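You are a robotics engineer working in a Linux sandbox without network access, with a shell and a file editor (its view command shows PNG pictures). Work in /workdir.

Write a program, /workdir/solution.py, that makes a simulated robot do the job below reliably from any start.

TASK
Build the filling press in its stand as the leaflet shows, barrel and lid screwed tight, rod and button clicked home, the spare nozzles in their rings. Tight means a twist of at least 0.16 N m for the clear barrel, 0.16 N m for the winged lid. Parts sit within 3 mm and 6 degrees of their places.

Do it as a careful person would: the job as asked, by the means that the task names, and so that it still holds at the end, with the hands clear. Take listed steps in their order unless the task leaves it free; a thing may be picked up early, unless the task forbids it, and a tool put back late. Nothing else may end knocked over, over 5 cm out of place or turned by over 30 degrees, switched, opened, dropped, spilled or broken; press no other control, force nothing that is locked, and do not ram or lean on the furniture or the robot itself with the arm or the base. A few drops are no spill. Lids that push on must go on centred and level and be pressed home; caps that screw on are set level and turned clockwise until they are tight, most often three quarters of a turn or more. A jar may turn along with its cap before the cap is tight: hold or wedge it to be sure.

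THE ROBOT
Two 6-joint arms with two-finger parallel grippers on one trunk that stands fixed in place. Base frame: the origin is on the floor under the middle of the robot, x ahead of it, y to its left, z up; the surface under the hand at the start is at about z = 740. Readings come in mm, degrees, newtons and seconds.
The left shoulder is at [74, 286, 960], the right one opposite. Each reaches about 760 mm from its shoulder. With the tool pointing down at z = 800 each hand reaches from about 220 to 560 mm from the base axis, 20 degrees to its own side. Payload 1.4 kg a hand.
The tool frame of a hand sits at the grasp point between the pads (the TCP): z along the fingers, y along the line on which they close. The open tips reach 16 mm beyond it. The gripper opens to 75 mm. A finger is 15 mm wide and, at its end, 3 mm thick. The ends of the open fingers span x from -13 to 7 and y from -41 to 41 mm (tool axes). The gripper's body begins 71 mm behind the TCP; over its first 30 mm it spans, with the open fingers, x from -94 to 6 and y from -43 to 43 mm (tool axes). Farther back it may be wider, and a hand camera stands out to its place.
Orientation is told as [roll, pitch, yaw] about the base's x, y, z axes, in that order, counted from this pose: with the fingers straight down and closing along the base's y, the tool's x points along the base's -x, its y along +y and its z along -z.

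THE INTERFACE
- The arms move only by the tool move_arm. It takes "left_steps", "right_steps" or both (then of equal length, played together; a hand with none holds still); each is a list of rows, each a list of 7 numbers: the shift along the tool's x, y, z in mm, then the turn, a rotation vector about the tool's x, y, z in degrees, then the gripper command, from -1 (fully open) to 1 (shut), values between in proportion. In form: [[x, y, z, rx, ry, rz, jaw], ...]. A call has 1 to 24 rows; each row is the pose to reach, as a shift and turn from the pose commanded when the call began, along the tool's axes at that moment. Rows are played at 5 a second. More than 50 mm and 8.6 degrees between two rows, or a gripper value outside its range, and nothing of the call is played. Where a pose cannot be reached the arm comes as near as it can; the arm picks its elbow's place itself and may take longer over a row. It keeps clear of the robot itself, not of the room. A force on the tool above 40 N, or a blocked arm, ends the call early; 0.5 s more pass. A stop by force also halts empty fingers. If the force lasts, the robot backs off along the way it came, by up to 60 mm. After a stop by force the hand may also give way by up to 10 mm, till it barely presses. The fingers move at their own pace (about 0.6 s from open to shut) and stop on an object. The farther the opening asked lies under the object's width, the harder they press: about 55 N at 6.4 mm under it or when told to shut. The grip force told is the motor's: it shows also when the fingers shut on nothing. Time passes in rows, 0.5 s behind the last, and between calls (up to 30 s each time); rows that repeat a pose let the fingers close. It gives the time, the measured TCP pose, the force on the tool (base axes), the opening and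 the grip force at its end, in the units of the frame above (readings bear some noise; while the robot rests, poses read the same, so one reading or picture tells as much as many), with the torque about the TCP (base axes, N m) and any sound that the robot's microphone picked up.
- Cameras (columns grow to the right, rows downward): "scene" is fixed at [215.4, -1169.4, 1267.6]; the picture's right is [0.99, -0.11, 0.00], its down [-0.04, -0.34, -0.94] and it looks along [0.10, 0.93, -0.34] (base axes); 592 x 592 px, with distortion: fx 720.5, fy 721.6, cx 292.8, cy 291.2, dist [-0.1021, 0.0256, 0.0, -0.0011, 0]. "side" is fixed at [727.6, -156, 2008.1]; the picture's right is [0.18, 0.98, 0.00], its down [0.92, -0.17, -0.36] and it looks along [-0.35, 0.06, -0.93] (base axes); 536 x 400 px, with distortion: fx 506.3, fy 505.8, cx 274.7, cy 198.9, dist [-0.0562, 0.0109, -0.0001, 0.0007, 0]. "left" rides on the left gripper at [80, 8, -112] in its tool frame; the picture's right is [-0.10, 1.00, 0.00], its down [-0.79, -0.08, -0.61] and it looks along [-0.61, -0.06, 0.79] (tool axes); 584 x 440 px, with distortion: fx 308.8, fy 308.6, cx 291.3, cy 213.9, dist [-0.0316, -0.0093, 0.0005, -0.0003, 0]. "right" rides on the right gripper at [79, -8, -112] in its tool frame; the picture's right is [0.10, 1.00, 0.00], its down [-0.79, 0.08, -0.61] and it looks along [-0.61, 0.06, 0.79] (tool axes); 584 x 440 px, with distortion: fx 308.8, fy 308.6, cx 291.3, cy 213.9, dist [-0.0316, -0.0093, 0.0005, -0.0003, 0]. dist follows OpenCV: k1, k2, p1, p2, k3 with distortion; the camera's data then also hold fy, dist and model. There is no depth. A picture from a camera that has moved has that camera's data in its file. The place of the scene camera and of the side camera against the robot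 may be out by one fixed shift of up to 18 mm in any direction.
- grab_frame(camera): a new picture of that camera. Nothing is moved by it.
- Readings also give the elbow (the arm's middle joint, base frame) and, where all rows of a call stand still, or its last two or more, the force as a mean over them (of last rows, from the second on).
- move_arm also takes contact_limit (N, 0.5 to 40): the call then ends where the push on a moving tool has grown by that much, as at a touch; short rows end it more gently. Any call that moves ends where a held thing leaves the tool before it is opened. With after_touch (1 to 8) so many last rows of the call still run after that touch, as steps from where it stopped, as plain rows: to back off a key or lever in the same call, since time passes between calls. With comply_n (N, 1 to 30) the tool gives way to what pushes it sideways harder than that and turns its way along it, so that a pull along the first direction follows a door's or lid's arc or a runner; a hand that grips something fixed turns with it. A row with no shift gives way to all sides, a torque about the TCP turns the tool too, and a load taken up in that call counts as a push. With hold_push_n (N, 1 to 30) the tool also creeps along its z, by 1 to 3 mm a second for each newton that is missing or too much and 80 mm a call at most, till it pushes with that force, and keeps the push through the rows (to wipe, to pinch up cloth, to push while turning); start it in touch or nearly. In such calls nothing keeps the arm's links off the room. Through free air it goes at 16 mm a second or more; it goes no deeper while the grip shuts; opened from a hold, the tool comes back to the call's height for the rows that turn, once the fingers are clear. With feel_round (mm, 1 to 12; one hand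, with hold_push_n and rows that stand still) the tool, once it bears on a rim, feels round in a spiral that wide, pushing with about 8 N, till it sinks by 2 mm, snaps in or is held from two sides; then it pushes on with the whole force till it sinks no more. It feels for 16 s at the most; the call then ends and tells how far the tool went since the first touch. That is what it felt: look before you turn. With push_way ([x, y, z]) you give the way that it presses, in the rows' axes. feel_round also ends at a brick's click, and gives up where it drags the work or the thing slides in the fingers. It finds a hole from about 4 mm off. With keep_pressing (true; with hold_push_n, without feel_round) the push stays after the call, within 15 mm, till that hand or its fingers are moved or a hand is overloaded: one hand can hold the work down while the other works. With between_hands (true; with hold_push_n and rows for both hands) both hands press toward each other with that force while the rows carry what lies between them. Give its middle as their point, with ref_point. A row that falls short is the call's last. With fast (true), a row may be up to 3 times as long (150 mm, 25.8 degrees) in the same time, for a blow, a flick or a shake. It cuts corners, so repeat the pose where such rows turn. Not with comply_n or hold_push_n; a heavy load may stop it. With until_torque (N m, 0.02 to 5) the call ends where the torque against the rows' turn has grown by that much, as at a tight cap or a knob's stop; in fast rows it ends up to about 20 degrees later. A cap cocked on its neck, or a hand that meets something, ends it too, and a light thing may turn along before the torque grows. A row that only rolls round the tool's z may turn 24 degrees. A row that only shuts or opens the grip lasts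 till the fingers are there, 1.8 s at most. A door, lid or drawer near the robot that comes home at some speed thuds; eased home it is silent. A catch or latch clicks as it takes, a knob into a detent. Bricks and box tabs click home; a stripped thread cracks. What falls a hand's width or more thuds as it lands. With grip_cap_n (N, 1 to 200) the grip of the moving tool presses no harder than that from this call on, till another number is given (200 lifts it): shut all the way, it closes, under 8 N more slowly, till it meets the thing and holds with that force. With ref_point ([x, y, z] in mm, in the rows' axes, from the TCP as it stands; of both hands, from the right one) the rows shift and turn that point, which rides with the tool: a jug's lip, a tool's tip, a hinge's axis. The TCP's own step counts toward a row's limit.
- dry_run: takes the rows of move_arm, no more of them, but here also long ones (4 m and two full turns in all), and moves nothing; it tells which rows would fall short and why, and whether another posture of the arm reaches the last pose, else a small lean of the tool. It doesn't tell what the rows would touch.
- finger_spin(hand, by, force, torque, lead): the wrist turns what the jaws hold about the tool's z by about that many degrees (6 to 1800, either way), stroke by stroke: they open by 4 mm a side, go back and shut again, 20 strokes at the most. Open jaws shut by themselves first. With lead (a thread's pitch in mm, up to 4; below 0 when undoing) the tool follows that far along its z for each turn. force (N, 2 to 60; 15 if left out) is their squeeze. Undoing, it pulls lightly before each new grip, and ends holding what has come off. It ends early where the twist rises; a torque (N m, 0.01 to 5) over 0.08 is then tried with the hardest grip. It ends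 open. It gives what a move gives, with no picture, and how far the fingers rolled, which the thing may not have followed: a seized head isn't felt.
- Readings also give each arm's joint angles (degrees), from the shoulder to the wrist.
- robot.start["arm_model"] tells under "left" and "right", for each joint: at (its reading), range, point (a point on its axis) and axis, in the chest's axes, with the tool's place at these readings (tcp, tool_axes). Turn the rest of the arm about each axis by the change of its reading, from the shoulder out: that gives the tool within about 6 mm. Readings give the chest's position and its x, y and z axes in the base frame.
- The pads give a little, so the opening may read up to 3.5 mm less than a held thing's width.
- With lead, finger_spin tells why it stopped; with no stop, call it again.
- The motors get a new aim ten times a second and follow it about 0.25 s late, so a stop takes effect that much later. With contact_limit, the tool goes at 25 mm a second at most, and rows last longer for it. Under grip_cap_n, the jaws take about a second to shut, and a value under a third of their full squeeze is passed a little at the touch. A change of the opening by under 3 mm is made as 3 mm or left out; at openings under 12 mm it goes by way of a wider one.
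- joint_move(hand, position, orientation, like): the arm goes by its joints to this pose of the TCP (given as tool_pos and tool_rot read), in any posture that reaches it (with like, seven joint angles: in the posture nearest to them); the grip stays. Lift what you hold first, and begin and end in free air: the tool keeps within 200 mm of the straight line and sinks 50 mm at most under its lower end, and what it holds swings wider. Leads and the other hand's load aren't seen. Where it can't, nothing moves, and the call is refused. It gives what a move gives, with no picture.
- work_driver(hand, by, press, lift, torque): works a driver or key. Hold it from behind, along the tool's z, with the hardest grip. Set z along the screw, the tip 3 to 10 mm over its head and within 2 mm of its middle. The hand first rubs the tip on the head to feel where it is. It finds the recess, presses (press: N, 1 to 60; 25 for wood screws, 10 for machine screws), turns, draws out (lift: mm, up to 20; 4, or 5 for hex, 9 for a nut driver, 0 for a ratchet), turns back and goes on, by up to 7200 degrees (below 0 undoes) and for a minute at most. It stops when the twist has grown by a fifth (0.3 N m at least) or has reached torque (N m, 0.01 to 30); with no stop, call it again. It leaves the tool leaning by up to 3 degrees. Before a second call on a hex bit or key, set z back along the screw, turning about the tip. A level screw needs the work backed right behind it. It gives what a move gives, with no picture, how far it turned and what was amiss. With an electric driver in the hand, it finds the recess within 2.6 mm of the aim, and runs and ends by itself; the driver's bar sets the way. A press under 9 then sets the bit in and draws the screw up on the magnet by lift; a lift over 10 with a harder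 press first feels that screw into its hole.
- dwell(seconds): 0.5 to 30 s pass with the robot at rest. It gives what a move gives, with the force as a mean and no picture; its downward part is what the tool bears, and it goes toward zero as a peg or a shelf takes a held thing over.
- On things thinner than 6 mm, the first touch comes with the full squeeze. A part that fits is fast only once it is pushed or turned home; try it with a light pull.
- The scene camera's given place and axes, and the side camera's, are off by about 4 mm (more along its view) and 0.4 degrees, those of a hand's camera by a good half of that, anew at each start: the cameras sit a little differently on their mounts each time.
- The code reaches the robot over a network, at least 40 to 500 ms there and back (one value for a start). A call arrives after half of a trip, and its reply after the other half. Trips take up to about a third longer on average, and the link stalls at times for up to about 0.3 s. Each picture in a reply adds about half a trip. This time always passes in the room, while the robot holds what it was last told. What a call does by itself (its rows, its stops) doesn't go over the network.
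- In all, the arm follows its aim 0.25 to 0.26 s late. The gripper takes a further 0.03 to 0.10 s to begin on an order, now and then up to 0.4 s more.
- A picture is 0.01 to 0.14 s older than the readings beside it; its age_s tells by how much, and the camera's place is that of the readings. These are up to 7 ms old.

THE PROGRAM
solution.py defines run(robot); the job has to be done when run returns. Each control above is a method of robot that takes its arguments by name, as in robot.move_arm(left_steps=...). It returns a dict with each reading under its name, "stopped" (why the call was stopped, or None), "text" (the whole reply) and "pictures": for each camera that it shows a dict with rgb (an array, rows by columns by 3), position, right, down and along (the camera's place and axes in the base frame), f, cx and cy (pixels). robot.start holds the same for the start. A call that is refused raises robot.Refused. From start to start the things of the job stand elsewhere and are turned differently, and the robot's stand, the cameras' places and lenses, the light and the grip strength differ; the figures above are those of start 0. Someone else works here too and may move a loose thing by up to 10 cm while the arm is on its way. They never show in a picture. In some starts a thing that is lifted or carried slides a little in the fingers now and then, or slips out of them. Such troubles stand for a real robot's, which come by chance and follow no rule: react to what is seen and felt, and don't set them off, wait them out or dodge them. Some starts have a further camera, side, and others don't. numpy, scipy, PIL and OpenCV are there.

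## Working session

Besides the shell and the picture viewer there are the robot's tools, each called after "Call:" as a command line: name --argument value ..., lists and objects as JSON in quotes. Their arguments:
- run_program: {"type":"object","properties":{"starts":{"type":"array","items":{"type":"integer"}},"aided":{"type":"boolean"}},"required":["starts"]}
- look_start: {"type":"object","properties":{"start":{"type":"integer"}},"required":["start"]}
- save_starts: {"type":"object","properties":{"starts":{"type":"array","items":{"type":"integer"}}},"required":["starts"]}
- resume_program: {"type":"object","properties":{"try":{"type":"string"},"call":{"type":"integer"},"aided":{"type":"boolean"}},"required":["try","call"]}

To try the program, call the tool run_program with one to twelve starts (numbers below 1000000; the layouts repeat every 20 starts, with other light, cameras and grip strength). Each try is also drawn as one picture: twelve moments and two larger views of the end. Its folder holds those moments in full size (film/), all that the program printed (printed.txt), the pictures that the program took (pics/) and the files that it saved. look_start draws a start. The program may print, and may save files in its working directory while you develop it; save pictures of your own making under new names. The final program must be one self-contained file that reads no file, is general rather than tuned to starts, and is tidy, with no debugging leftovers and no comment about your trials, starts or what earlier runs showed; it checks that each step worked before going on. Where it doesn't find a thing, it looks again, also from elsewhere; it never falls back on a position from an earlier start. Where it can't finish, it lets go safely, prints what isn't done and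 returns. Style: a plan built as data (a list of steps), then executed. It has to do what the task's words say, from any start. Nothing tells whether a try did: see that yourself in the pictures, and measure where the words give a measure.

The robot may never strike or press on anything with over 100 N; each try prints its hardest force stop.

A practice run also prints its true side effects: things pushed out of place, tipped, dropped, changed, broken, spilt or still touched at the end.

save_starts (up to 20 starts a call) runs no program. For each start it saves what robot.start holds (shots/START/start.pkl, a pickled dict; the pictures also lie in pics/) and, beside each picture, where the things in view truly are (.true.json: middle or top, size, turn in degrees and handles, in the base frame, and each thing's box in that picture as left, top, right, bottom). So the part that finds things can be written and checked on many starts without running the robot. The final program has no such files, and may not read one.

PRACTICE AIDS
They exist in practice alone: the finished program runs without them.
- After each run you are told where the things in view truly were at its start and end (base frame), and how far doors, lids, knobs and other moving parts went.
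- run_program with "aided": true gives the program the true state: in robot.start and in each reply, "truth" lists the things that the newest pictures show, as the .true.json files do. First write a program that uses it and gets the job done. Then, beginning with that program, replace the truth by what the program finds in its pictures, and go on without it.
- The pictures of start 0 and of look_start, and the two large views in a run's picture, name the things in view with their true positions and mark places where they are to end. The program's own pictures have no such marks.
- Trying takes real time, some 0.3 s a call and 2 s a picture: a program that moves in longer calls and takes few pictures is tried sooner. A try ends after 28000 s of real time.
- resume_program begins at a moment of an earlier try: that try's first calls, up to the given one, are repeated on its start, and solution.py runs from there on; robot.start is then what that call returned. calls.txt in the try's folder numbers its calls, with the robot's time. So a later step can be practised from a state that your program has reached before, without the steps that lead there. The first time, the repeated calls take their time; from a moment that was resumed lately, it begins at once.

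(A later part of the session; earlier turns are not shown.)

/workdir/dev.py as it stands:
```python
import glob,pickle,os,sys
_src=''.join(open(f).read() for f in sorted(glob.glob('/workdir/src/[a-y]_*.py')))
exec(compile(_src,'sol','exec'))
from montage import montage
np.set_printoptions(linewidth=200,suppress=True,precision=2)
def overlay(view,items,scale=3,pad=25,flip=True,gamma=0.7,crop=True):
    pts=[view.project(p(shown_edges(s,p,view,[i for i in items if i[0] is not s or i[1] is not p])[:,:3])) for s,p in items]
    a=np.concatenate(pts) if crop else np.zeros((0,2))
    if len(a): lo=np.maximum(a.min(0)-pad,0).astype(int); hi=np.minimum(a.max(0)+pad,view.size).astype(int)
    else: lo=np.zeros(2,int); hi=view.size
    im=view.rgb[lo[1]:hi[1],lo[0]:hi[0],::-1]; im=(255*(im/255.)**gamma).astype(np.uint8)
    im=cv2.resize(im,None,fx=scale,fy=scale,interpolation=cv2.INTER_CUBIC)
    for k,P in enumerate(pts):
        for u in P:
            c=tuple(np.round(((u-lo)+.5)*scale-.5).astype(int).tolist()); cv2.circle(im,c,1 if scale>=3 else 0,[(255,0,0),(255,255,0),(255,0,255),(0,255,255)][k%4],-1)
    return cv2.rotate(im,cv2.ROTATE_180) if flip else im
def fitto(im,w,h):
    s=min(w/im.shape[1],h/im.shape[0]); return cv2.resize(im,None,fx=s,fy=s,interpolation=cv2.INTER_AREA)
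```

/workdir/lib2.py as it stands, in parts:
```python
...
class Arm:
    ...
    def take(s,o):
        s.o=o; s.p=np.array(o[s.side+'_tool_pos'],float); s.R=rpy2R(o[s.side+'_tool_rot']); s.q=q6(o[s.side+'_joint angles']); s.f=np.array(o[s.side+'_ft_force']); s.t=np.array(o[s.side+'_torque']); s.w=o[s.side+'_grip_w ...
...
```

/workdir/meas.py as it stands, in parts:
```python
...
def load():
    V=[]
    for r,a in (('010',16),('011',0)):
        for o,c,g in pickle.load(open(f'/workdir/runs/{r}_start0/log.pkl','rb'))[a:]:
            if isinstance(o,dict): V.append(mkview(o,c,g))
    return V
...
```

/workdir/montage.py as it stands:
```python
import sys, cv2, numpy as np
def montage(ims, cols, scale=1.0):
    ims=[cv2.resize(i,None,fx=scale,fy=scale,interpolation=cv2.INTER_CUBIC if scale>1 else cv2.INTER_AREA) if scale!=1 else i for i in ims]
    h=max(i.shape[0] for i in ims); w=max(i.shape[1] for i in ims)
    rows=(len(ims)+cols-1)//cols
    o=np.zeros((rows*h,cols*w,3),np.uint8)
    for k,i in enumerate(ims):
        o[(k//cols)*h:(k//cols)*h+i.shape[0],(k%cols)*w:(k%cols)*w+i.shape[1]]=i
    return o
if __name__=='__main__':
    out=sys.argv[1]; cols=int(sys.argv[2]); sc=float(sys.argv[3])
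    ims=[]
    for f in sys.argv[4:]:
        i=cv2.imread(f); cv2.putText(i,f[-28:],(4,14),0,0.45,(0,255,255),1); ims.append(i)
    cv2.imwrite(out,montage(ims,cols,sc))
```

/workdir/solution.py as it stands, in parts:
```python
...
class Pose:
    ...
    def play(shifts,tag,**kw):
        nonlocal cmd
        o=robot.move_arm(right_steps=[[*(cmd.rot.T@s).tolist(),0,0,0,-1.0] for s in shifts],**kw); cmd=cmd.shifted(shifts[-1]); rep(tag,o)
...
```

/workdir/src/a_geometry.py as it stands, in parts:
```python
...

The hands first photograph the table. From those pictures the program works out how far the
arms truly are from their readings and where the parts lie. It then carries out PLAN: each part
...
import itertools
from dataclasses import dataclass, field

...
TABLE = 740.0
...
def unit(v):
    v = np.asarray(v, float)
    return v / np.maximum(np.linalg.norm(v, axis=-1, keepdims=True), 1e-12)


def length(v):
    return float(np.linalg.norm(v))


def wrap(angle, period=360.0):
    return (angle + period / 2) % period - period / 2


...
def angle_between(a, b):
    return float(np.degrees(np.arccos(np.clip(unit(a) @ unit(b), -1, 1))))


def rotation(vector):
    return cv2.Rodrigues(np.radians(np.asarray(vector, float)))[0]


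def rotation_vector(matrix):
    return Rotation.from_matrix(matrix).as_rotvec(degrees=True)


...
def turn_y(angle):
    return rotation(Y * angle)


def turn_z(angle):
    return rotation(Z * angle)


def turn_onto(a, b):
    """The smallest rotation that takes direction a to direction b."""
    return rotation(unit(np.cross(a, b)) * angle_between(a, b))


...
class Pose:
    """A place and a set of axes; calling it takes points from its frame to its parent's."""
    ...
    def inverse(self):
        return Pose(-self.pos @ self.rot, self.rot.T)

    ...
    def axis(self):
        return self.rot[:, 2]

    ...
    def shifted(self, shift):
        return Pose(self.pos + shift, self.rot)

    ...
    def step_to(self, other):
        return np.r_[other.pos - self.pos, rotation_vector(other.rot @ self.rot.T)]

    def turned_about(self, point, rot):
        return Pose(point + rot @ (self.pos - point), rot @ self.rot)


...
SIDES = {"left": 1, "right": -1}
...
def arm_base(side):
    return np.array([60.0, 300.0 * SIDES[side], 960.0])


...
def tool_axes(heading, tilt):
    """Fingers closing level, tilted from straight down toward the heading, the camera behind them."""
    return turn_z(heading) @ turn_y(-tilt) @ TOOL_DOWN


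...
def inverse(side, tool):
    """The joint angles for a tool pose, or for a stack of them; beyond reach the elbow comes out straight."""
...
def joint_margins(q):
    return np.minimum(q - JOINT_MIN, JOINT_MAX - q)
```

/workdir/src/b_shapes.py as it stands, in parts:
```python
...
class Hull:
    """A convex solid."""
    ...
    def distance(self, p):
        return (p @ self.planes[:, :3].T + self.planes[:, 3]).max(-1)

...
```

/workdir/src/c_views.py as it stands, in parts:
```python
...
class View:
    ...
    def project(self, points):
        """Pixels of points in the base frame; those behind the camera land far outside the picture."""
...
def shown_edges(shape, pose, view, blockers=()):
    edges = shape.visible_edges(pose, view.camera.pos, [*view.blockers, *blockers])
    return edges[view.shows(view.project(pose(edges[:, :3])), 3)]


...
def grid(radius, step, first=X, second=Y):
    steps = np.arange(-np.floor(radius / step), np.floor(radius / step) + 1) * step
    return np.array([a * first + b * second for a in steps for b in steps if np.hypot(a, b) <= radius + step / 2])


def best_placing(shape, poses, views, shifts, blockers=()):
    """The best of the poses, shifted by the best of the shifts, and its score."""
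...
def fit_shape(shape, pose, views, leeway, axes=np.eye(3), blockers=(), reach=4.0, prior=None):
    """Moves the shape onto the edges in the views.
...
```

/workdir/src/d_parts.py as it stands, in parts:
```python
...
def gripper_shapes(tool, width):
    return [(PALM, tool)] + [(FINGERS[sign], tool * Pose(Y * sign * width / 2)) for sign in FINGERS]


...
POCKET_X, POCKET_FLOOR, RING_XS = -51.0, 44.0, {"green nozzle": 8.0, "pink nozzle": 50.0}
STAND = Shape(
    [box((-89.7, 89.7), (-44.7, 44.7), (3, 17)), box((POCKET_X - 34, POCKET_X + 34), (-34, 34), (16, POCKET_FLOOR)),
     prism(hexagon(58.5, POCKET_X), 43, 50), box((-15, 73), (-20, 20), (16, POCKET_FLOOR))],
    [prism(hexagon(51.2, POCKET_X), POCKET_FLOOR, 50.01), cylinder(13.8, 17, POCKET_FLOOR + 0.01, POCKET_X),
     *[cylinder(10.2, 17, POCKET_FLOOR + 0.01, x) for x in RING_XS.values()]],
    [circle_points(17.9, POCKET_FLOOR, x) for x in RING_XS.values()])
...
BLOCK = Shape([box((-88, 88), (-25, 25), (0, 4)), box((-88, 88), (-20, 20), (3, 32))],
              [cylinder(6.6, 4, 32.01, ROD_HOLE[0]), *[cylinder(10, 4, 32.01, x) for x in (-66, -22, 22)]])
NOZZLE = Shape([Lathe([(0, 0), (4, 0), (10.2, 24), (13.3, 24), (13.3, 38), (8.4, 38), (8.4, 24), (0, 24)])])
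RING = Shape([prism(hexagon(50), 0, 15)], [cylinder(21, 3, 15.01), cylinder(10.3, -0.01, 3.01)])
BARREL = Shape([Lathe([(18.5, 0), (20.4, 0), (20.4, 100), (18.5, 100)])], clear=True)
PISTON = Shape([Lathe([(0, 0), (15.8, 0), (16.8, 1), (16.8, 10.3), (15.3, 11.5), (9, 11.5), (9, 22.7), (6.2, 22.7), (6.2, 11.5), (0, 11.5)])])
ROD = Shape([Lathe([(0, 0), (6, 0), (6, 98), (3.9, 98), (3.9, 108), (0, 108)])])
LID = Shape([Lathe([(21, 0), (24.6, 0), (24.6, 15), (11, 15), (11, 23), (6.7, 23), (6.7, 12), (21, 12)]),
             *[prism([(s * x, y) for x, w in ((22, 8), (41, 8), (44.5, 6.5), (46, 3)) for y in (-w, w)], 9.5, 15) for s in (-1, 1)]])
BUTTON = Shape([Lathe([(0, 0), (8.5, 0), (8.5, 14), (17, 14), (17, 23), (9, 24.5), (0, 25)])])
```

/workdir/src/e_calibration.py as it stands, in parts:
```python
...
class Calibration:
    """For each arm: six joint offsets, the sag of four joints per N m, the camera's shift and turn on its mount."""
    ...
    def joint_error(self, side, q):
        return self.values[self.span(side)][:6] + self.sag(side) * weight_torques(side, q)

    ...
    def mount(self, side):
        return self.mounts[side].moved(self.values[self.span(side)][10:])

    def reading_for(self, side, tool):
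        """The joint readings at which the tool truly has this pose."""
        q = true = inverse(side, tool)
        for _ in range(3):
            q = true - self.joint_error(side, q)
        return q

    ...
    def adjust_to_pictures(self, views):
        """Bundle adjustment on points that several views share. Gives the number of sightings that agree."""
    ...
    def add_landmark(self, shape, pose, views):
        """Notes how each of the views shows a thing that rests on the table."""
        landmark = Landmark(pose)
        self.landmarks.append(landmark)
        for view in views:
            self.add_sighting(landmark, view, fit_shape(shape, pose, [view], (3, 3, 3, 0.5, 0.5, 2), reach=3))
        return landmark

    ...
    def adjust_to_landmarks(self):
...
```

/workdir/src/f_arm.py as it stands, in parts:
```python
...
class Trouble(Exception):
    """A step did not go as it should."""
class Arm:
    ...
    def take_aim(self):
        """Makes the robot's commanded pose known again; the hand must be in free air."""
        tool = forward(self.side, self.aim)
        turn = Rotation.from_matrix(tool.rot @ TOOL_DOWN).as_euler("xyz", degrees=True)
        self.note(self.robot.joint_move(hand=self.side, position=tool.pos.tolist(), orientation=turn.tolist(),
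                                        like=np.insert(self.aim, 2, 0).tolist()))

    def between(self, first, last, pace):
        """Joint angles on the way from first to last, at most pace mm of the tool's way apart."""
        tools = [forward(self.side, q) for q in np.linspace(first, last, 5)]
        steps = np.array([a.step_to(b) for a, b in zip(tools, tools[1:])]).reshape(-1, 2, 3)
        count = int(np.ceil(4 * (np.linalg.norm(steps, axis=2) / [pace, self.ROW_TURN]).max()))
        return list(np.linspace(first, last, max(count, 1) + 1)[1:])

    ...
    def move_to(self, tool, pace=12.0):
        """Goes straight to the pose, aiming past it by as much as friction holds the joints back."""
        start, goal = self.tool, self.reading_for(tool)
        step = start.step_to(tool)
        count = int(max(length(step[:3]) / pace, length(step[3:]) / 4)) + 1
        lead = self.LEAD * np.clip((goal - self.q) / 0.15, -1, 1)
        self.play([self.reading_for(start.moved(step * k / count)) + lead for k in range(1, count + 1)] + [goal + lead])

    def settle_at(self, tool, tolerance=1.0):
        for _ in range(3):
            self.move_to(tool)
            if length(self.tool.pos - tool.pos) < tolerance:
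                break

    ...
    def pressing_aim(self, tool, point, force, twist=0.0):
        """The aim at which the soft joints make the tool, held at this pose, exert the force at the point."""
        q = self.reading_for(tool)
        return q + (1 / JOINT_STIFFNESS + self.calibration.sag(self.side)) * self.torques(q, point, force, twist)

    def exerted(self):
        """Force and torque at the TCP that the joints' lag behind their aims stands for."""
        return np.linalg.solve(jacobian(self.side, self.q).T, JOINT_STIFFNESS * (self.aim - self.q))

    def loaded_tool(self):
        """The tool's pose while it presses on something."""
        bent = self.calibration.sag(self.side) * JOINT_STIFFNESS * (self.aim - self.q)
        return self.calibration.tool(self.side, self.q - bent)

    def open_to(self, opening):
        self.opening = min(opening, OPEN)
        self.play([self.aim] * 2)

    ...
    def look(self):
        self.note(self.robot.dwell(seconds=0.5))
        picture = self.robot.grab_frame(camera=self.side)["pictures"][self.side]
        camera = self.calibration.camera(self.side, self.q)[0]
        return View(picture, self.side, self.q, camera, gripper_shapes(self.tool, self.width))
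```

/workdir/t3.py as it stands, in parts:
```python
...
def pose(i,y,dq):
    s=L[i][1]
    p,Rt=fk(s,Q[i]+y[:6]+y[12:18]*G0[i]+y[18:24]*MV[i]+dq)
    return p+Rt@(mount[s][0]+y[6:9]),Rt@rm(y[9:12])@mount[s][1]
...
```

```bash
cd /workdir && cat >> src/d_parts.py <<'E'
@dataclass(eq=False)
class Thing:
    """Something on the table. The fields after its shape concern the parts that are handled."""
    name: str
    shape: Shape
    width: float = 0.0                   # between the pads
    fingertips: tuple = ()               # heights on the part down to which the fingers may reach
    spins: tuple = tuple(range(0, 360, 15))  # headings on the part along which the hand may lie
    repeat: int = 15                     # turns about its axis that make no difference in its seat
    pose: Pose = None                    # None while it is held or not found


def kit():
    things = [Thing("stand", STAND), Thing("block", BLOCK),
              *[Thing(f"{colour} nozzle", NOZZLE, 26.6, (26.5,)) for colour in ("green", "pink", "yellow")],
              Thing("ring", RING, 50.0, (7.5,), tuple(range(30, 360, 60)), 60),
              Thing("barrel", BARREL, 40.8, (50.0, 70.0)),
              Thing("piston", PISTON, 18.0, (13.0,)),
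              Thing("rod", ROD, 12.0, (80.0,)),
              Thing("lid", LID, 49.2, (2.5,), tuple(a + b for a in (0, 180) for b in range(-30, 31, 15))),
              Thing("button", BUTTON, 34.0, (12.0,))]
    return {thing.name: thing for thing in things}


E
cat > src/g_space.py <<'E'
# ---------------------------------------------------------------- keeping clear, and choosing grasps

GRIP_POINT = np.array([1.0, 0, 10])  # where a held part's axis passes between the pads
FINGER_BALLS = np.array([(x, r, z, r) for z, r, xs in ((13.5, 1.8, (-3.5, 1, 5.5)), (5, 2.6, (-8, -2, 4.5)), (-8, 4, (-17, -7, 3)),
                                                       (-22, 6.5, (-26, -12, 1)), (-38, 10, (-35, -18, -2)), (-55, 13, (-45, -24, -4)))
                         for x in xs])
BODY_BALLS = np.array([(x, y, -84, 23) for x in (-76, -44, -12) for y in (-28, 0, 28)] +
                      [(-44, 0, -120, 45), (-44, 0, -166, 48), (20, 0, -115, 18), (50, 0, -115, 18), (80, 0, -112, 28)])
PARKED = {side: Pose([270, 450 * s, 1000], tool_axes(0, 0)) for side, s in SIDES.items()}
BENCH = box((-300, 178), (-600, 600), (0, 895))


def stack(poses):
    return Pose([p.pos for p in poses], [p.rot for p in poses])


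def column(points):
    """The room that the points take up, down to below the table."""
    return Hull(np.r_[points, points * [1, 1, 0]])


def hand_balls(opening, load=None):
    """Rows of centre and radius, in the tool's frame, that cover the hand and what it holds."""
    balls = [BODY_BALLS, *[(FINGER_BALLS + [0, opening / 2, 0, 0]) * [1, s, 1, 1] for s in (-1, 1)]]
    if load:
        corners = np.concatenate([solid.corners for solid in load.thing.shape.solids])
        middle = load.thing.shape.centre[2]
        points = np.concatenate([corners + (middle - corners[:, 2:]) * Z * k for k in (0, 0.35, 0.7)])
        balls.append(np.c_[load.pose(points), np.zeros(len(points))])
    return np.concatenate(balls)


def clearance(tools, balls, obstacles, fingertips_low=False):
    """For each of a stack of tool poses, the least distance from the obstacles and the table."""
    points = tools.pos[:, None] + balls[:, :3] @ tools.rot.transpose(0, 2, 1)
    gaps = points[..., 2] - TABLE + np.where(fingertips_low & (balls[:, 2] > -10), 30, 0)
    low, high = points.min((0, 1)) - 70, points.max((0, 1)) + 70
    for hull in obstacles:
        if (hull.corners.max(0) > low).all() and (hull.corners.min(0) < high).all():
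            gaps = np.minimum(gaps, hull.distance(points))
    return (gaps - balls[:, 3]).min(1)


def reach_effort(arm, tools):
    """How awkward each of a stack of tool poses is for the joints; infinite out of reach."""
    q = inverse(arm.side, tools) - arm.calibration.joint_error(arm.side, np.array([0, 35, 70, 50, 90, 0.0]))
    margins = joint_margins(q)
    effort = 3 * np.exp(-np.maximum(margins, 0) / 6).sum(-1) + ((q[..., 4] - 90) / 50) ** 2 + (q[..., 5] / 120) ** 2
    return np.where((margins > [10, 10, 2.5, 3, 12, 5]).all(-1), effort, np.inf)


def pose_effort(arm, tools, rise, balls, obstacles):
    """The same with the way up from each pose, and with how near the hand comes to the obstacles."""
    effort = np.maximum(reach_effort(arm, tools), reach_effort(arm, tools.shifted(Z * rise)))
    within = np.isfinite(effort)
    if within.any():
        gap = clearance(Pose(tools.pos[within], tools.rot[within]), balls, obstacles, fingertips_low=True)
        effort[within] += np.where(gap > 1.5, 5 * np.exp(-np.maximum(gap, 0) / 5), np.inf)
    return effort


def route(arm, goal, obstacles):
    """Joint angles to pass through on a clear way to the goal, over the things and if need be nearer to the shoulder."""
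    balls = hand_balls(arm.width, arm.load)

    def gaps(qs):
        return clearance(stack([arm.calibration.tool(arm.side, q) for q in qs]), balls, obstacles)

    def retreats(q):
        tool = arm.calibration.tool(arm.side, q)
        inward = unit((arm_base(arm.side) - tool.pos) * [1, 1, 0])
        options = [arm.reading_for(tool.shifted(Z * up + inward * back)) for up in (40, 80, 130, 180) for back in (0, 0.5 * up, -0.4 * up)]
        options += [q - [0, angle, 0, 0, 0, 0] for angle in (6, 12, 20, 30)]
        return [q] + [option for option in options if joint_margins(option).min() > 2]

    def clear(first, last, *least):
        way = [first, *arm.between(first, last, 15)]
        return (gaps(way) > np.linspace(*least, len(way))).all()

    for wanted in (25.0, 10.0):
        ends = []
        for q, gap in zip((arm.q, goal), gaps([arm.q, goal])):
            least = min(gap - 3, wanted)
            ends.append([via for via in retreats(q) if gaps([via])[0] > wanted and clear(q, via, least, least)])
        pairs = sorted(itertools.product(*ends), key=lambda p: length(p[0] - arm.q) + length(p[1] - p[0]) + length(goal - p[1]))
        for first, last in pairs:
            if clear(first, last, wanted - 3, wanted - 3):
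                return [first, last, goal]
    raise Trouble(f"the {arm.side} arm finds no clear way")


def grasp_pose(fingertips, spin, tilt):
    """The tool's pose on a part."""
    axes = tool_axes(spin, tilt)
    below = -min((axes @ (np.array([x, 0, 15.0]) - GRIP_POINT))[2] for x in (-5, 7))
    return Pose(Z * (fingertips + below) - axes @ GRIP_POINT, axes)


def upright(pose):
    return pose.axis[2] > 0.9


@dataclass
class Load:
    thing: Thing
    pose: Pose  # in the tool's frame


@dataclass
class Site:
    """Where a part is taken from or brought to."""
    pose: Pose
    rise: float = 50.0       # how far it comes and goes straight up
    touching: tuple = ()     # things that the fingers may come close to
    play: float = 20.0       # how much wider than the part the fingers open
    tilt_cost: float = 0.5


TILTS = (-75, -60, -45, -30, -15, 0, 8, 15, 22, 30, 37, 45, 52, 60, 70)


class Space:
    """What stands on the table, and how the hands get at it."""

    def __init__(self, things, arms):
        self.things, self.arms, self.others, self.rooms = things, arms, [], {}

    def room(self, thing):
        if self.rooms.get(thing, [None])[0] is not thing.pose:
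            self.rooms[thing] = thing.pose, [column(thing.pose(solid.corners)) for solid in thing.shape.solids]
        return self.rooms[thing][1]

    def obstacles(self, arm=None, without=()):
        hulls = [BENCH, *self.others] + [h for t in self.things.values() if t.pose and t not in without for h in self.room(t)]
        if arm:
            hulls.append(box((0, 420), (-SIDES[arm.side] * 330, -SIDES[arm.side] * 700), (960, 1400)))
        return hulls

    def grasps(self, arm, thing, site):
        """For each height and tilt of a grasp at the site: the least effort, and the tool's pose for it."""
        spins = thing.spins if upright(site.pose) else (0, 180)
        holds = list(itertools.product(thing.fingertips, TILTS))
        tools = site.pose * stack([grasp_pose(height, spin, tilt) for height, tilt in holds for spin in spins])
        effort = pose_effort(arm, tools, site.rise, hand_balls(thing.width + site.play), self.obstacles(arm, (thing, *site.touching)))
        lean = np.degrees(np.arccos(np.clip(-tools.rot[:, 2, 2], -1, 1)))
        effort = (effort + site.tilt_cost * (lean / 30) ** 2).reshape(len(holds), -1)
        best = effort.argmin(1) + np.arange(len(holds)) * len(spins)
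        return effort.min(1), [Pose(tools.pos[k], tools.rot[k]) for k in best]


E
cat > t8.py <<'E'
from dev import *
import json,time
NAMES={'press stand':'stand','drying block':'block','nozzle ring':'ring','clear barrel':'barrel','plunger rod':'rod','winged lid':'lid','thumb button':'button','piston':'piston','green nozzle':'green nozzle','pink nozzle':'pink nozzle','yellow nozzle':'yellow nozzle'}
def truth(s):
    T={}
    for f in glob.glob(f'shots/{s}/pics/*.true.json'):
        d=json.load(open(f))
        if isinstance(d,dict): d=d.get('things',d)
        for t in d: T[t['name']]=t
    return T
def tpose(t):
    P=Pose([*t['centre'][:2],t['foot_top_z'][0]],turn_z(t['yaw']))
    if t['tilt']>45:
        h={'clear barrel':100}.get(t['name'],38)
        P=Pose(t['centre'],turn_z(t['yaw'])@turn_y(t['tilt']))*Pose([0,0,-h/2])
    return P
SEATS={'green nozzle':((8,0,20),35),'pink nozzle':((50,0,20),35),'ring':((-51,0,44),30),'yellow nozzle':((-51,0,33),35),'barrel':((-51,0,47),35),'piston':((-51,0,137),30),'rod':((-51,0,72.5),85),'lid':((-51,0,135),55),'button':((-51,0,170.5),30)}
if __name__=='__main__':
  for s in range(20):
    start=pickle.load(open(f'shots/{s}/start.pkl','rb'))
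    class R: pass
    R.start=start; cal=Calibration(start); arms={k:Arm(R,k,cal) for k in SIDES}; th=kit(); T=truth(s)
    for k,n in NAMES.items():
        if k in T: th[n].pose=tpose(T[k])
    sp=Space(th,arms); out=[]; t0=time.time()
    holds=lambda t:list(itertools.product(t.fingertips,TILTS))
    for n,(p,rise) in SEATS.items():
        t=th[n]; seat=th['stand'].pose*Pose(p); touch=[th[k] for k in ('stand','ring','barrel','piston','yellow nozzle','rod','lid') if th[k].pose and length((th[k].pose.pos-seat.pos)[:2])<1 or k=='stand']
        best=(np.inf,); b2=(np.inf,)
        for a in arms.values():
            e1,_=sp.grasps(a,t,Site(t.pose)); e2,_=sp.grasps(a,t,Site(seat,rise,tuple(touch),10,1.5)); e=e1+e2
            best=min(best,(e.min(),a.side[0],holds(t)[e.argmin()][1])); b2=min(b2,(e2.min(),a.side[0],holds(t)[e2.argmin()][1]))
        out.append(f"{n[:3]} {best[0]:4.1f}{best[1] if len(best)>1 else '-'}{best[2] if len(best)>1 else '':<3}({b2[0]:.1f}{b2[1] if len(b2)>1 else '-'}{b2[2] if len(b2)>1 else '':<2})")
        t.pose=seat
    print(s,' '.join(out))
  print(time.time()-t0)
E
python3 t8.py
```

```text
0 gre  0.6l15 (0.1r8 ) pin  0.9l8  (0.4r8 ) rin  0.3r8  (0.3r8 ) yel  1.2l22 (0.2r8 ) bar  5.8r-45(0.1r8 ) pis  0.4r8  (0.3r8 ) rod  2.4r15 (0.7r15) lid  3.3r-30(0.5r15) but  0.6r15 (0.5r15)
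1 gre  0.4l8  (0.4l8 ) pin  0.7l0  (0.7l0 ) rin  1.1r15 (0.5r15) yel  0.6r15 (0.5r15) bar  6.8r-45(0.5r15) pis  1.1r22 (0.9r22) rod  2.5r30 (1.5r30) lid  1.2r22 (0.9r22) but  1.9l22 (1.2r22)
2 gre  1.1r22 (0.1r8 ) pin  0.7r0  (0.6r0 ) rin  0.3r8  (0.2r8 ) yel  inf-   (0.2r8 ) bar  9.5l-45(0.4r15) pis  0.7r15 (0.5r15) rod  1.3r22 (1.0r22) lid  3.6r-30(0.9r15) but  1.6r22 (0.9r22)
3 gre  0.5l15 (0.4l15) pin  1.3l15 (1.2r22) rin  2.7l30 (0.8l15) yel  0.7l15 (0.5l15) bar  inf-   (0.5l15) pis  4.7r45 (0.8l22) rod  2.0l30 (1.5l30) lid  2.8l30 (2.2l30) but  1.3l22 (1.0l22)
4 gre  4.8l45 (3.6l45) pin  6.5r45 (5.0r45) rin  inf-   (4.1l45) yel  4.7l45 (3.5l45) bar  inf-   (3.5l45) pis  6.8l45 (4.5l52) rod  6.3l52 (4.8l52) lid  inf-   (9.3l70) but  8.0l52 (4.6l52)
5 gre  2.1r30 (1.5r30) pin  5.2l37 (2.0r30) rin  4.0l30 (1.8l30) yel  2.1l30 (1.6l30) bar  inf-   (1.6l30) pis  4.6r45 (2.3l37) rod  4.3l37 (3.4l45) lid  4.3l37 (3.3l37) but  5.0r45 (2.4l37)
6 gre  0.8l15 (0.7l15) pin  2.0l22 (1.7l22) rin  1.7l8  (0.5l8 ) yel  0.6l8  (0.4l15) bar  inf-   (0.4l15) pis  2.2l30 (0.8l22) rod  1.6l22 (1.4l22) lid  1.3l22 (1.0l22) but  1.2l22 (0.9l22)
7 gre  1.5r22 (0.9r22) pin  2.6l30 (2.1l30) rin  3.5l37 (0.6r15) yel  1.3r15 (0.5r15) bar  inf-   (0.8r15) pis  1.2r22 (0.9r22) rod  2.1r30 (1.5r30) lid  1.9r22 (1.4r22) but  1.9r22 (1.5r30)
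8 gre  1.3l22 (0.0r0 ) pin  2.6l30 (0.4r0 ) rin  3.2l37 (0.1r0 ) yel  inf-   (0.1r0 ) bar  5.6r-45(0.0r0 ) pis  0.4r8  (0.1r8 ) rod  0.7r15 (0.4r8 ) lid  0.8r15 (0.3r8 ) but  1.3l22 (0.2r8 )
9 gre  4.5l-30(0.2l8 ) pin  8.8l-45(0.7l15) rin  0.4l8  (0.3l8 ) yel  0.3l8  (0.2l8 ) bar  inf-   (0.2l8 ) pis  3.4l-15(0.4l15) rod  1.3l22 (0.9l22) lid  1.0l15 (0.6l15) but  0.7l15 (0.6l15)
10 gre  1.2l22 (0.8l22) pin  1.9r22 (1.6r22) rin  0.8l15 (0.6l15) yel  0.6l15 (0.5l15) bar  inf-   (0.6l15) pis  4.6r45 (0.9l22) rod  2.1l30 (1.5l30) lid  1.9l22 (1.3l22) but  6.6l37 (1.3l22)
11 gre  2.2l30 (1.6l30) pin  4.9l37 (3.7r37) rin  inf-   (2.3l30) yel  2.1l30 (1.6l30) bar  7.7l-45(1.6l30) pis  9.0l52 (2.3l37) rod  3.8l37 (3.0l37) lid  6.3l45 (4.1l45) but  3.2l37 (2.4l37)
12 gre  0.5l8  (0.1l0 ) pin  0.6l0  (0.5l0 ) rin  0.3l8  (0.2l8 ) yel  8.1l-45(0.2l8 ) bar  6.0l-45(0.2l8 ) pis  0.8l15 (0.5l15) rod  1.3l22 (0.9l22) lid  1.0l15 (0.6l15) but  1.1l15 (0.7l15)
13 gre  2.6r30 (1.5l30) pin  1.6l22 (1.2l22) rin  2.8r30 (2.3r30) yel  2.3r30 (1.6r30) bar  7.7r60 (1.8r30) pis  4.0r37 (2.3r37) rod  4.5r45 (3.4r45) lid  6.5r45 (3.5l45) but  3.3r37 (2.6r37)
14 gre  1.5l22 (0.9l22) pin  1.6l22 (1.3l22) rin  2.4l30 (0.8r15) yel  2.2l30 (0.7r15) bar  inf-   (0.8r22) pis  1.4r22 (1.1r22) rod  2.1r30 (1.6r30) lid  2.2r30 (1.7r30) but  2.1r30 (1.5r30)
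15 gre  2.0r30 (1.5r30) pin  1.9r22 (1.6r22) rin  3.1l30 (2.5l30) yel  2.2l30 (1.7l30) bar  inf-   (2.2l30) pis  3.9l37 (2.4l37) rod  4.5l45 (3.4l45) lid  5.3l45 (3.6r45) but  3.7l37 (2.9l37)
16 gre  5.1l45 (0.1r0 ) pin  1.0r0  (0.4r0 ) rin  1.4r22 (0.2r0 ) yel  2.1l30 (0.2r8 ) bar  6.6r-45(0.2r8 ) pis  0.6r8  (0.4r8 ) rod  0.9r15 (0.8r15) lid  inf-   (0.7r15) but  1.1r22 (0.5r15)
17 gre  1.1r15 (0.6r15) pin  4.8r-30(0.9r15) rin  1.3l15 (0.8l15) yel  1.0l15 (0.7l15) bar  inf-   (0.8l22) pis  2.2r30 (1.1l22) rod  2.2l30 (1.6l30) lid  2.4l30 (1.7l30) but  2.1l30 (1.5l30)
18 gre  3.1l37 (0.8r22) pin  1.2r15 (1.0r15) rin  2.5l30 (1.7r30) yel  2.1l30 (1.6l30) bar  7.1l-45(1.5r30) pis  2.3r30 (1.8r30) rod  3.2r37 (2.4r37) lid  3.4r37 (2.5r37) but  3.3l37 (2.3r37)
19 gre  0.6l15 (0.2r8 ) pin  1.2r15 (0.5r0 ) rin  0.5l8  (0.4l8 ) yel  0.4l8  (0.3l8 ) bar  6.1l-45(0.4l15) pis  1.1l15 (0.7l15) rod  1.4l22 (1.1l22) lid  3.2r-15(1.0l22) but  1.4l22 (0.9l22)
0.5077230930328369
```

```bash
cd /workdir && python3 - <<'E'
s=open('src/g_space.py').read()
s=s.replace('''        self.things, self.arms, self.others, self.rooms = things, arms, [], {}
''','''        self.things, self.arms, self.others, self.rooms, self.known_table = things, arms, [], {}, None
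''')
s=s.rstrip()+'''

    def free_spots(self, thing):
        """Poses on the part of the table that is known to be there, where the thing can be stood for a while."""
        points = grid(400, 30) + [450, 0, TABLE]
        points = points[self.known_table.distance(points - Z) < -15]
        gaps = np.min([hull.distance(points - Z * 20) for hull in self.obstacles(without=[thing])], 0) - thing.shape.high[0]
        chosen = []
        for k in np.argsort(-gaps)[:(gaps > 20).sum()]:
            if all(length(points[k] - other) > 50 for other in chosen):
                chosen.append(points[k])
        return [Pose(point, turn_z(37 * k)) for k, point in enumerate(chosen)]

    def next_hop(self, thing, start, goal):
        """The first carry of the easiest way to the goal: straight there, or by way of a free spot and a new grasp."""
        def grasps(site):
            return {arm: self.grasps(arm, thing, site) for arm in self.arms.values()}

        def easiest(sources, site, there):
            hops = []
            for source, here in sources:
                for arm, (efforts, tools) in here.items():
                    k = (efforts + there[arm][0]).argmin()
                    hops.append(Hop(efforts[k] + there[arm][0][k], arm, source, tools[k], site, there[arm][1][k]))
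            return min(hops, key=lambda hop: hop.effort)

        ends = [start.pose] + [start.pose * Pose(Z * thing.shape.high[2], turn_y(180))] * thing.shape.clear
        sources = [(site, grasps(site)) for site in (replace(start, pose=pose) for pose in ends)]
        at_goal = grasps(goal)
        best = easiest(sources, goal, at_goal)
        if best.effort > REGRASP_EFFORT and thing.stands_well:
            for site in map(Site, self.free_spots(thing)):
                at_spot = grasps(site)
                hop = easiest(sources, site, at_spot)
                hop.effort += easiest([(site, at_spot)], goal, at_goal).effort + REGRASP_EFFORT
                best = min(best, hop, key=lambda h: h.effort)
        return best if np.isfinite(best.effort) else None


'''
s=s.replace('''TILTS = (''','''@dataclass
class Hop:
    """One carry: the tool's pose where the part is taken and where it is let go."""
    effort: float
    arm: Arm
    source: Site
    take: Pose
    target: Site
    leave: Pose


REGRASP_EFFORT = 1.0
TILTS = (''')
open('src/g_space.py','w').write(s)
s=open('src/a_geometry.py').read()
s=s.replace("import dataclass, field","import dataclass, field, replace")
open('src/a_geometry.py','w').write(s)
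s=open('src/d_parts.py').read()
s=s.replace("    pose: Pose = None  ","    stands_well: bool = True\n    pose: Pose = None  ")
s=s.replace("NOZZLE, 26.6, (26.5,))","NOZZLE, 26.6, (26.5,), stands_well=False)").replace("ROD, 12.0, (80.0,))","ROD, 12.0, (80.0,), stands_well=False)")
open('src/d_parts.py','w').write(s)
E
cat > x_job.py <<'E'
import pickle, time
np.set_printoptions(linewidth=200,suppress=True,precision=2)
SURVEY = [(310, 240, 990, 0, 0, 0), (400, 240, 980, -10, 12, 0), (470, 210, 960, -10, 30, 20), (400, 290, 950, -45, 30, 0),
          (280, 320, 980, -85, 0, 0), (280, 120, 980, -100, 10, 0), (320, 50, 970, 0, 8, 0), (420, 40, 960, -10, 20, -30),
          (470, 20, 960, -5, 40, 25), (370, 60, 1000, 25, 28, 0), (280, 140, 970, 60, 5, 0), (360, 200, 1080, -15, 45, -35)]
NAMES={'press stand':'stand','drying block':'block','nozzle ring':'ring','clear barrel':'barrel','plunger rod':'rod','winged lid':'lid','thumb button':'button','piston':'piston','green nozzle':'green nozzle','pink nozzle':'pink nozzle','yellow nozzle':'yellow nozzle'}
def tpose(t):
    P=Pose([*t['centre'][:2],t['foot_top_z'][0]],turn_z(t['yaw']))
    if t['tilt']>45:
        h={'clear barrel':100}.get(t['name'],38)
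        P=Pose(t['centre'],turn_z(t['yaw'])@turn_y(t['tilt']))*Pose([0,0,-h/2])
    return P
class Spy:
    def __init__(self,robot): self.robot=robot; self.start=robot.start; self.Refused=robot.Refused; self.truth={}; self.calls=0; self.see(robot.start)
    def see(self,r):
        for t in r.get('truth',[]) or []: self.truth[NAMES.get(t['name'],t['name'])]=t
    def __getattr__(self,n):
        f=getattr(self.robot,n)
        def g(**k):
            r=f(**k); self.calls+=1
            if n=='grab_frame': self.see(r)
            for l in r.get('text','').split('\n'):
                if l and not l.startswith(('left_','right_','time_s','chest')) and n!='grab_frame': print('   >>',l[:200], [k for k in r if not k.startswith(('left_','right_','time_s','chest','truth','pictures','text','stopped'))])
            return r
        return g
    def tr(self,n):
        t=self.truth[n]; return t['centre'],t['foot_top_z'],t['yaw'],t['tilt']

def snap(name,view,items):
    im=cv2.resize(view.rgb[:,:,::-1],None,fx=2,fy=2,interpolation=cv2.INTER_CUBIC)
    for k,(s,p) in enumerate(items):
        for u in view.project(p(shown_edges(s,p,view,[i for i in items if i[1] is not p])[:,:3])):
            cv2.circle(im,tuple(np.round(u*2+.5).astype(int).tolist()),0,[(255,0,0),(255,255,0),(255,0,255),(0,255,255)][k%4],-1)
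    cv2.imwrite(name+'.png',cv2.rotate(im,cv2.ROTATE_180))

class Job:
    def __init__(self, robot):
        self.robot, self.things = robot, kit()
        self.calibration = Calibration(robot.start)
        self.arms = {side: Arm(robot, side, self.calibration) for side in SIDES}
        self.space = Space(self.things, self.arms)

    def save(self,tag):
        pickle.dump((self.calibration.values,{k:(t.pose.pos,t.pose.rot) for k,t in self.things.items() if t.pose},
            {k:(a.aim,a.opening,a.load and (a.load.thing.name,a.load.pose.pos,a.load.pose.rot)) for k,a in self.arms.items()},self.space.known_table.corners,self.robot.calls,self.robot.truth),open(f'st_{tag}.pkl','wb'))
        print('== saved',tag,'call',self.robot.calls)
    def restore(self,f):
        self.calibration.values,poses,arms,tab,self.robot.calls,self.robot.truth=pickle.load(open(f,'rb'))
        for k,p in poses.items(): self.things[k].pose=Pose(*p)
        for k,(aim,op,load) in arms.items():
            a=self.arms[k]; a.aim,a.opening=aim,op; a.load=load and Load(self.things[load[0]],Pose(*load[1:]))
        self.space.known_table=Hull(tab)

    def survey(self):
        views = []
        for arm in self.arms.values():
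            arm.aim = inverse(arm.side, PARKED[arm.side]); arm.take_aim()
        for arm in self.arms.values():
            s = SIDES[arm.side]
            for x, y, z, heading, tilt, roll in SURVEY:
                arm.play([inverse(arm.side, Pose([x, 35 + s * y, z], tool_axes(s * heading, tilt) @ turn_z(s * roll)))], pace=45)
                views.append(arm.look())
            arm.play([inverse(arm.side, PARKED[arm.side])], pace=45)
        pickle.dump(([(v.side,v.q,dict(rgb=v.rgb,f=v.focal[0],fy=v.focal[1],cx=v.middle[0],cy=v.middle[1],dist=v.lens)) for v in views],self.robot.start,self.robot.truth),open('survey.pkl','wb'))
        print('sift', self.calibration.adjust_to_pictures(views))
        for v in views: v.blockers=gripper_shapes(v.camera*self.calibration.mount(v.side).inverse,75)
        marks={}
        for name,thing in self.things.items():
            P=tpose(self.robot.truth[name]); thing.pose=P
            if name=='block' or not upright(P): continue
            p,s=best_placing(thing.shape,[P.shifted(Z*z) for z in (-6,-4,-2,0,2,4)],views,grid(5,1)); f=fit_shape(thing.shape,p,views,(5,5,5,.3,.3,3))
            m=marks[name]=self.calibration.add_landmark(thing.shape,f.pose,views); m.pose=Pose([*f.pose.pos[:2],P.pos[2]],turn_z(P.step_to(f.pose)[5])@P.rot)
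        self.calibration.adjust_to_landmarks()
        for name,m in marks.items():
            print(name,len(m.sightings),self.things[name].pose.step_to(m.pose)[[0,1,5]],end='; '); self.things[name].pose=m.pose
        print()
        self.space.known_table=column(np.concatenate([t.pose(s.corners) for t in self.things.values() for s in t.shape.solids]))

    def park(self, arm):
        if length(arm.tool.pos - PARKED[arm.side].pos) > 40:
            arm.play(route(arm, inverse(arm.side, PARKED[arm.side]), self.space.obstacles(arm)), pace=45)

    def travel(self, arm, tool):
        for other in self.arms.values():
            if other is not arm:
                self.park(other)
        arm.play(route(arm, arm.reading_for(tool), self.space.obstacles(arm)))

    def blockers(self, thing):
        near = [t for t in self.things.values() if t.pose and t is not thing and length(t.pose.pos - thing.pose.pos) < 200]
        return [(t.shape, t.pose) for t in near] + [(a.load.thing.shape, a.tool * a.load.pose) for a in self.arms.values() if a.load]

    def measure(self, thing, views, search=8):
        blockers = self.blockers(thing)
        pose = best_placing(thing.shape, [thing.pose], views, grid(search, 1), blockers)[0]
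        return fit_shape(thing.shape, pose, views, (3, 3, 0.7, 0.15, 0.15, 3), blockers=blockers, reach=3)

    def measure_load(self, arm, view):
        tool, load = arm.tool, arm.load
        grip = Pose(-load.pose.inverse(GRIP_POINT))
        shape, prior = load.thing.shape, tool * load.pose
        fit = fit_shape(shape, prior, [view], (2, 1, 2, 0.7, 3, 1.5), tool.rot, reach=5)
        print('   in hand', round(fit.match,2), fit.count, load.pose.step_to(tool.inverse * fit.pose))
        if fit.match > 0.5:
            load.pose = tool.inverse * fit.pose
        return fit

    def pick(self, hop, thing, force):
        arm = hop.arm
        grasp = hop.source.pose.inverse * hop.take
        thing.pose = hop.source.pose
        arm.opening = min(thing.width + hop.source.play, OPEN)
        self.travel(arm, hop.take.shifted(Z * hop.source.rise))
        view = arm.look()
        fit = self.measure(thing, [view])
        print('  pick', thing.name, arm.side, 'match', round(fit.match,2), fit.count, thing.pose.step_to(fit.pose))
        thing.pose = fit.pose
        arm.settle_at(thing.pose * grasp, 1.5)
        print('   at', (thing.pose * grasp).step_to(arm.tool))
        arm.grip(force)
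        held = arm.tool.inverse * thing.pose
        held = held.shifted(-Y * held(Z * grasp(GRIP_POINT)[2])[1])
        arm.load, thing.pose = Load(thing, held), None
        print('   width', arm.width)
        arm.move_to(arm.tool.shifted(Z * hop.source.rise))
        view = arm.look()
        fit = self.measure_load(arm, view)
        snap('held_'+thing.name.split()[0]+str(self.robot.calls),view,[(thing.shape,fit.pose)])

    def tool_for(self, arm, pose, like):
        """The tool's pose that has the load at the pose, turned about its axis so as to be most like the given one."""
        thing = arm.load.thing
        tools = [pose * Pose(rot=turn_z(a)) * arm.load.pose.inverse for a in range(0, 360, thing.repeat)]
        return min(tools, key=lambda tool: length(tool.step_to(like)[3:]))

    def release(self, arm, site):
        thing = arm.load.thing
        thing.pose, arm.load = arm.tool * arm.load.pose, None
        arm.open_to(thing.width + site.play)
        arm.move_to(arm.tool.shifted(Z * site.rise))

    def set_down(self, hop):
        arm, thing = hop.arm, hop.arm.load.thing
        self.travel(arm, hop.leave.shifted(Z * 40))
        self.measure_load(arm, arm.look())
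        tool = self.tool_for(arm, hop.target.pose, hop.leave)
        arm.move_to(tool.shifted(Z * 6))
        arm.move_to(tool.shifted(-Z * 2), pace=4)
        print('  set down', tool.step_to(arm.tool))
        self.release(arm, hop.target)
        thing.pose = Pose([*thing.pose.pos[:2], TABLE], turn_z(thing.pose.yaw))

    def fetch(self, thing, goal, force=25):
        for _ in range(4):
            hop = self.space.next_hop(thing, Site(thing.pose), goal)
            rel=hop.source.pose.inverse*hop.take
            print('hop', thing.name, round(hop.effort,1), hop.arm.side, 'tilt', round(angle_between(rel.axis,-Z)), hop.take.pos, '->', hop.leave.pos, 'goal' if hop.target is goal else 'relay')
            self.pick(hop, thing, force)
            if hop.target is goal:
                return hop
            self.set_down(hop)

    def site(self, x, z, rise, play=10):
        stand = self.things['stand']
        pose = stand.pose * Pose([x, 0, z])
        touching = [t for t in self.things.values() if t is stand or t.pose and length((t.pose.pos - pose.pos)[:2]) < 8]
        return Site(pose, rise, tuple(touching), play, 1.5)

    def hover(self, hop, x, z):
        arm, stand = hop.arm, self.things['stand']
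        self.travel(arm, hop.leave.shifted(Z * hop.target.rise))
        view = arm.look()
        self.measure_load(arm, view)
        fit = self.measure(stand, [view], 3)
        print('  stand', round(fit.match,2), fit.count, stand.pose.step_to(fit.pose))
        snap('hover_'+arm.load.thing.name.split()[0],view,[(stand.shape,fit.pose),(arm.load.thing.shape,arm.tool*arm.load.pose)])
        return fit.pose * Pose([x, 0, z])

    def report(self, arm, seat, tag=''):
        part = arm.loaded_tool() * arm.load.pose
        d = seat.inverse * part
        w = arm.exerted()
        print(f'   {tag} at', d.pos, 'lean', rotation_vector(turn_onto(Z, d.axis))[:2], 'yaw %.1f' % wrap(d.yaw, arm.load.thing.repeat if arm.load.thing.repeat>15 else 360), 'F', w[:3].round(1), 'Mz %.2f' % (w[5] + np.cross((arm.tool.pos - part.pos) / 1000, w[:3])[2]))
        return d.pos[2]

    def wobble(self, arm, tool, point, force, lean, turns=1.5):
        angles = np.arange(0, 360 * turns + 1, 30)
        sizes = lean * np.minimum(1, np.minimum(angles, angles[-1] - angles) / 90)
        aims = [arm.pressing_aim(tool.turned_about(point, rotation(turn_z(a)[:, 0] * s)), point, -Z * force * min(1, (k + 1) / 3)) for k, (a, s) in enumerate(zip(angles, sizes))]
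        arm.play(aims)

    def nozzle(self, name, x, z):
        thing = self.things[name]
        hop = self.fetch(thing, self.site(x, z, 38))
        seat = self.hover(hop, x, z); arm = hop.arm
        tool = self.tool_for(arm, seat, hop.leave)
        arm.settle_at(tool.shifted(Z * 15))
        arm.move_to(tool.shifted(-Z * 1), pace=5)
        self.report(arm, seat, name)
        self.release(arm, hop.target)
        arm.look(); print('   truth', self.robot.tr(name), 'seat', seat.pos)

    def enter(self, name, z, entry, rise, force=25, lean=4):
        thing = self.things[name]
        hop = self.fetch(thing, self.site(POCKET_X, z, rise), force)
        seat = self.hover(hop, POCKET_X, z); arm = hop.arm
        tool = self.tool_for(arm, seat, hop.leave)
        arm.settle_at(tool.shifted(Z * (entry + 5)))
        self.report(arm, seat, 'over')
        self.save(name+'_over')
        arm.move_to(tool.shifted(Z * (entry - 3)), pace=3)
        self.report(arm, seat, 'touch')
        self.wobble(arm, tool.shifted(Z * (entry - 2)), seat(Z * (entry - 2)), 3, lean)
        self.report(arm, seat, 'wobbled')
        return hop, seat, tool
E
cat > x_run.py <<'E'
def run(robot):
    robot=Spy(robot); j=Job(robot)
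    j.survey(); j.save('survey')
    j.nozzle('green nozzle',8,20); j.nozzle('pink nozzle',50,20); j.save('nozzles')
    hop,seat,tool=j.enter('ring',44,6,30); arm=hop.arm
    arm.play([arm.pressing_aim(tool,seat.pos,-Z*3)]); j.report(arm,seat,'down')
    arm.play([arm.q]); j.release(arm,hop.target); arm.look(); print(robot.tr('ring'),seat.pos,seat.yaw); j.save('ring')
    j.nozzle('yellow nozzle',-51,33); j.save('yellow')
    hop,seat,tool=j.enter('barrel',47,12,35); arm=hop.arm
    arm.look(); print(robot.tr('barrel'),seat.pos); j.save('barrel')
E
cat > mk.sh <<'E'
#!/bin/bash
cat /workdir/src/[a-y]_*.py "$@" > /workdir/solution.py
E
chmod +x mk.sh; ./mk.sh x_job.py x_run.py; python3 -c "import solution"
```

```text
(no output)
```

Call:
run_program --starts '[0]' --aided true

```text
start 0: the program ran to its end; ended at 293 s after 197 calls; force stops 0; side effects: fp barrel is still touched; picture: runs/015_start0/film.png
truly, at the start (base frame, mm): press stand middle [446.0, -48.0, 765.0], turned 84.0 degrees; nozzle ring middle [353.0, -226.0, 747.0], turned -128.0 degrees; pink nozzle middle [250.0, 192.0, 759.0], turned -4.0 degrees; yellow nozzle middle [358.0, 189.0, 759.0], turned 24.0 degrees; green nozzle middle [426.0, 105.0, 759.0], turned -93.0 degrees; piston middle [510.0, -185.0, 751.0], turned -85.0 degrees; clear barrel middle [517.0, -280.0, 760.0], turned -174.0 degrees; plunger rod middle [227.0, -50.0, 798.0], turned -103.0 degrees; winged lid middle [230.0, -279.0, 751.0], turned 124.0 degrees; thumb button middle [329.0, -7.0, 752.0], turned 128.0 degrees; drying block middle [242.0, 14.0, 756.0], turned -103.0 degrees; green felt pen middle [347.0, 364.0, 758.0], turned -90.0 degrees; leaflet middle [689.0, 11.0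, 873.0], turned -76.0 degrees; pen rest middle [347.0, 359.0, 749.0], turned -90.0 degrees; thumb nut middle [422.0, 370.0, 747.0], turned -90.0 degrees; crank handle middle [247.0, 410.0, 756.0], turned -90.0 degrees
truly, at the end (base frame, mm): press stand middle [446.0, -48.0, 765.0], turned 84.0 degrees; nozzle ring middle [441.0, -88.0, 792.0], turned -96.0 degrees; pink nozzle middle [451.0, 12.0, 779.0], turned -22.0 degrees; yellow nozzle middle [441.0, -88.0, 782.0], turned -1.0 degrees; green nozzle middle [448.0, -29.0, 779.0], turned -96.0 degrees; piston middle [510.0, -185.0, 751.0], turned -85.0 degrees; clear barrel middle [441.0, -88.0, 843.0], turned 114.0 degrees; plunger rod middle [227.0, -50.0, 798.0], turned -103.0 degrees; winged lid middle [230.0, -279.0, 751.0], turned 124.0 degrees; thumb button middle [329.0, -7.0, 752.0], turned 128.0 degrees; drying block middle [242.0, 14.0, 756.0], turned -103.0 degrees; crank handle middle [247.0, 410.0, 756.0], turned -90.0 degrees; rubber chuck middle [247.0, 475.0, 750.0], turned -90.0 degrees; small wheel middle [327.0, 475.0, 754.0], turned -90.0 degrees; leaflet middle [689.0, 11.0, 873.0], turned -76.0 degrees; green felt pen middle [347.0, 364.0, 758.0], turned -90.0 degrees
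   >> right joints allow a turn about the tool's z of: [170.0, -70.0] ["right joints allow a turn about the tool's z of"]
   >> right joints allow a turn about the tool's z of: [170.0, -70.0] ["right joints allow a turn about the tool's z of"]
hop barrel 0.2 right tilt 8 [ 327.92 -271.76  805.83] -> [441.7  -90.33 852.83] goal
   >> right joints allow a turn about the tool's z of: [130.0, -110.0] ["right joints allow a turn about the tool's z of"]
  pick barrel right match 0.77 456 [ 0.72 -1.21  1.41 -0.01  0.39 -0.06]
   >> right joints allow a turn about the tool's z of: [130.0, -110.0] ["right joints allow a turn about the tool's z of"]
   >> right joints allow a turn about the tool's z of: [130.0, -110.0] ["right joints allow a turn about the tool's z of"]
   >> right joints allow a turn about the tool's z of: [130.0, -110.0] ["right joints allow a turn about the tool's z of"]
   at [-1.33  0.22 -0.12  0.03  0.19  0.09]
   >> right joints allow a turn about the tool's z of: [130.0, -110.0] ["right joints allow a turn about the tool's z of"]
   width 40.0
   >> right joints allow a turn about the tool's z of: [130.0, -110.0] ["right joints allow a turn about the tool's z of"]
   in hand 0.83 426 [-0.47  0.84  0.85 -0.05  0.22  0.02]
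   >> right joints allow a turn about the tool's z of: [120.0, -110.0] ["right joints allow a turn about the tool's z of"]
   in hand 0.79 427 [-0.05 -0.07  0.08  0.05 -0.01 -0.04]
  stand 0.73 1068 [-0.25  1.39 -0.52 -0.01  0.02  0.1 ]
   >> right joints allow a turn about the tool's z of: [130.0, -110.0] ["right joints allow a turn about the tool's z of"]
   >> right joints allow a turn about the tool's z of: [120.0, -110.0] ["right joints allow a turn about the tool's z of"]
   >> right joints allow a turn about the tool's z of: [120.0, -110.0] ["right joints allow a turn about the tool's z of"]
   over at [-0.17  0.51 16.96] lean [0.13 0.17] yaw -150.0 F [ 0.2 -0.3  0.5] Mz 0.00
== saved barrel_over call 193
   >> right joints allow a turn about the tool's z of: [120.0, -110.0] ["right joints allow a turn about the tool's z of"]
   touch at [-1.55 -0.67  6.46] lean [0.1  0.15] yaw -150.1 F [-1.2 -0.1 -0.9] Mz -0.00
   >> right joints allow a turn about the tool's z of: [120.0, -110.0] ["right joints allow a turn about the tool's z of"]
   wobbled at [-0.11 -0.23  7.12] lean [0.08 0.28] yaw -150.0 F [-3.5 -2.2 -2.8] Mz -0.01
([441.0, -88.0, 843.0], [793.0, 893.0], 114.0, 0) [441.87 -88.68 786.49]
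== saved barrel call 197
```

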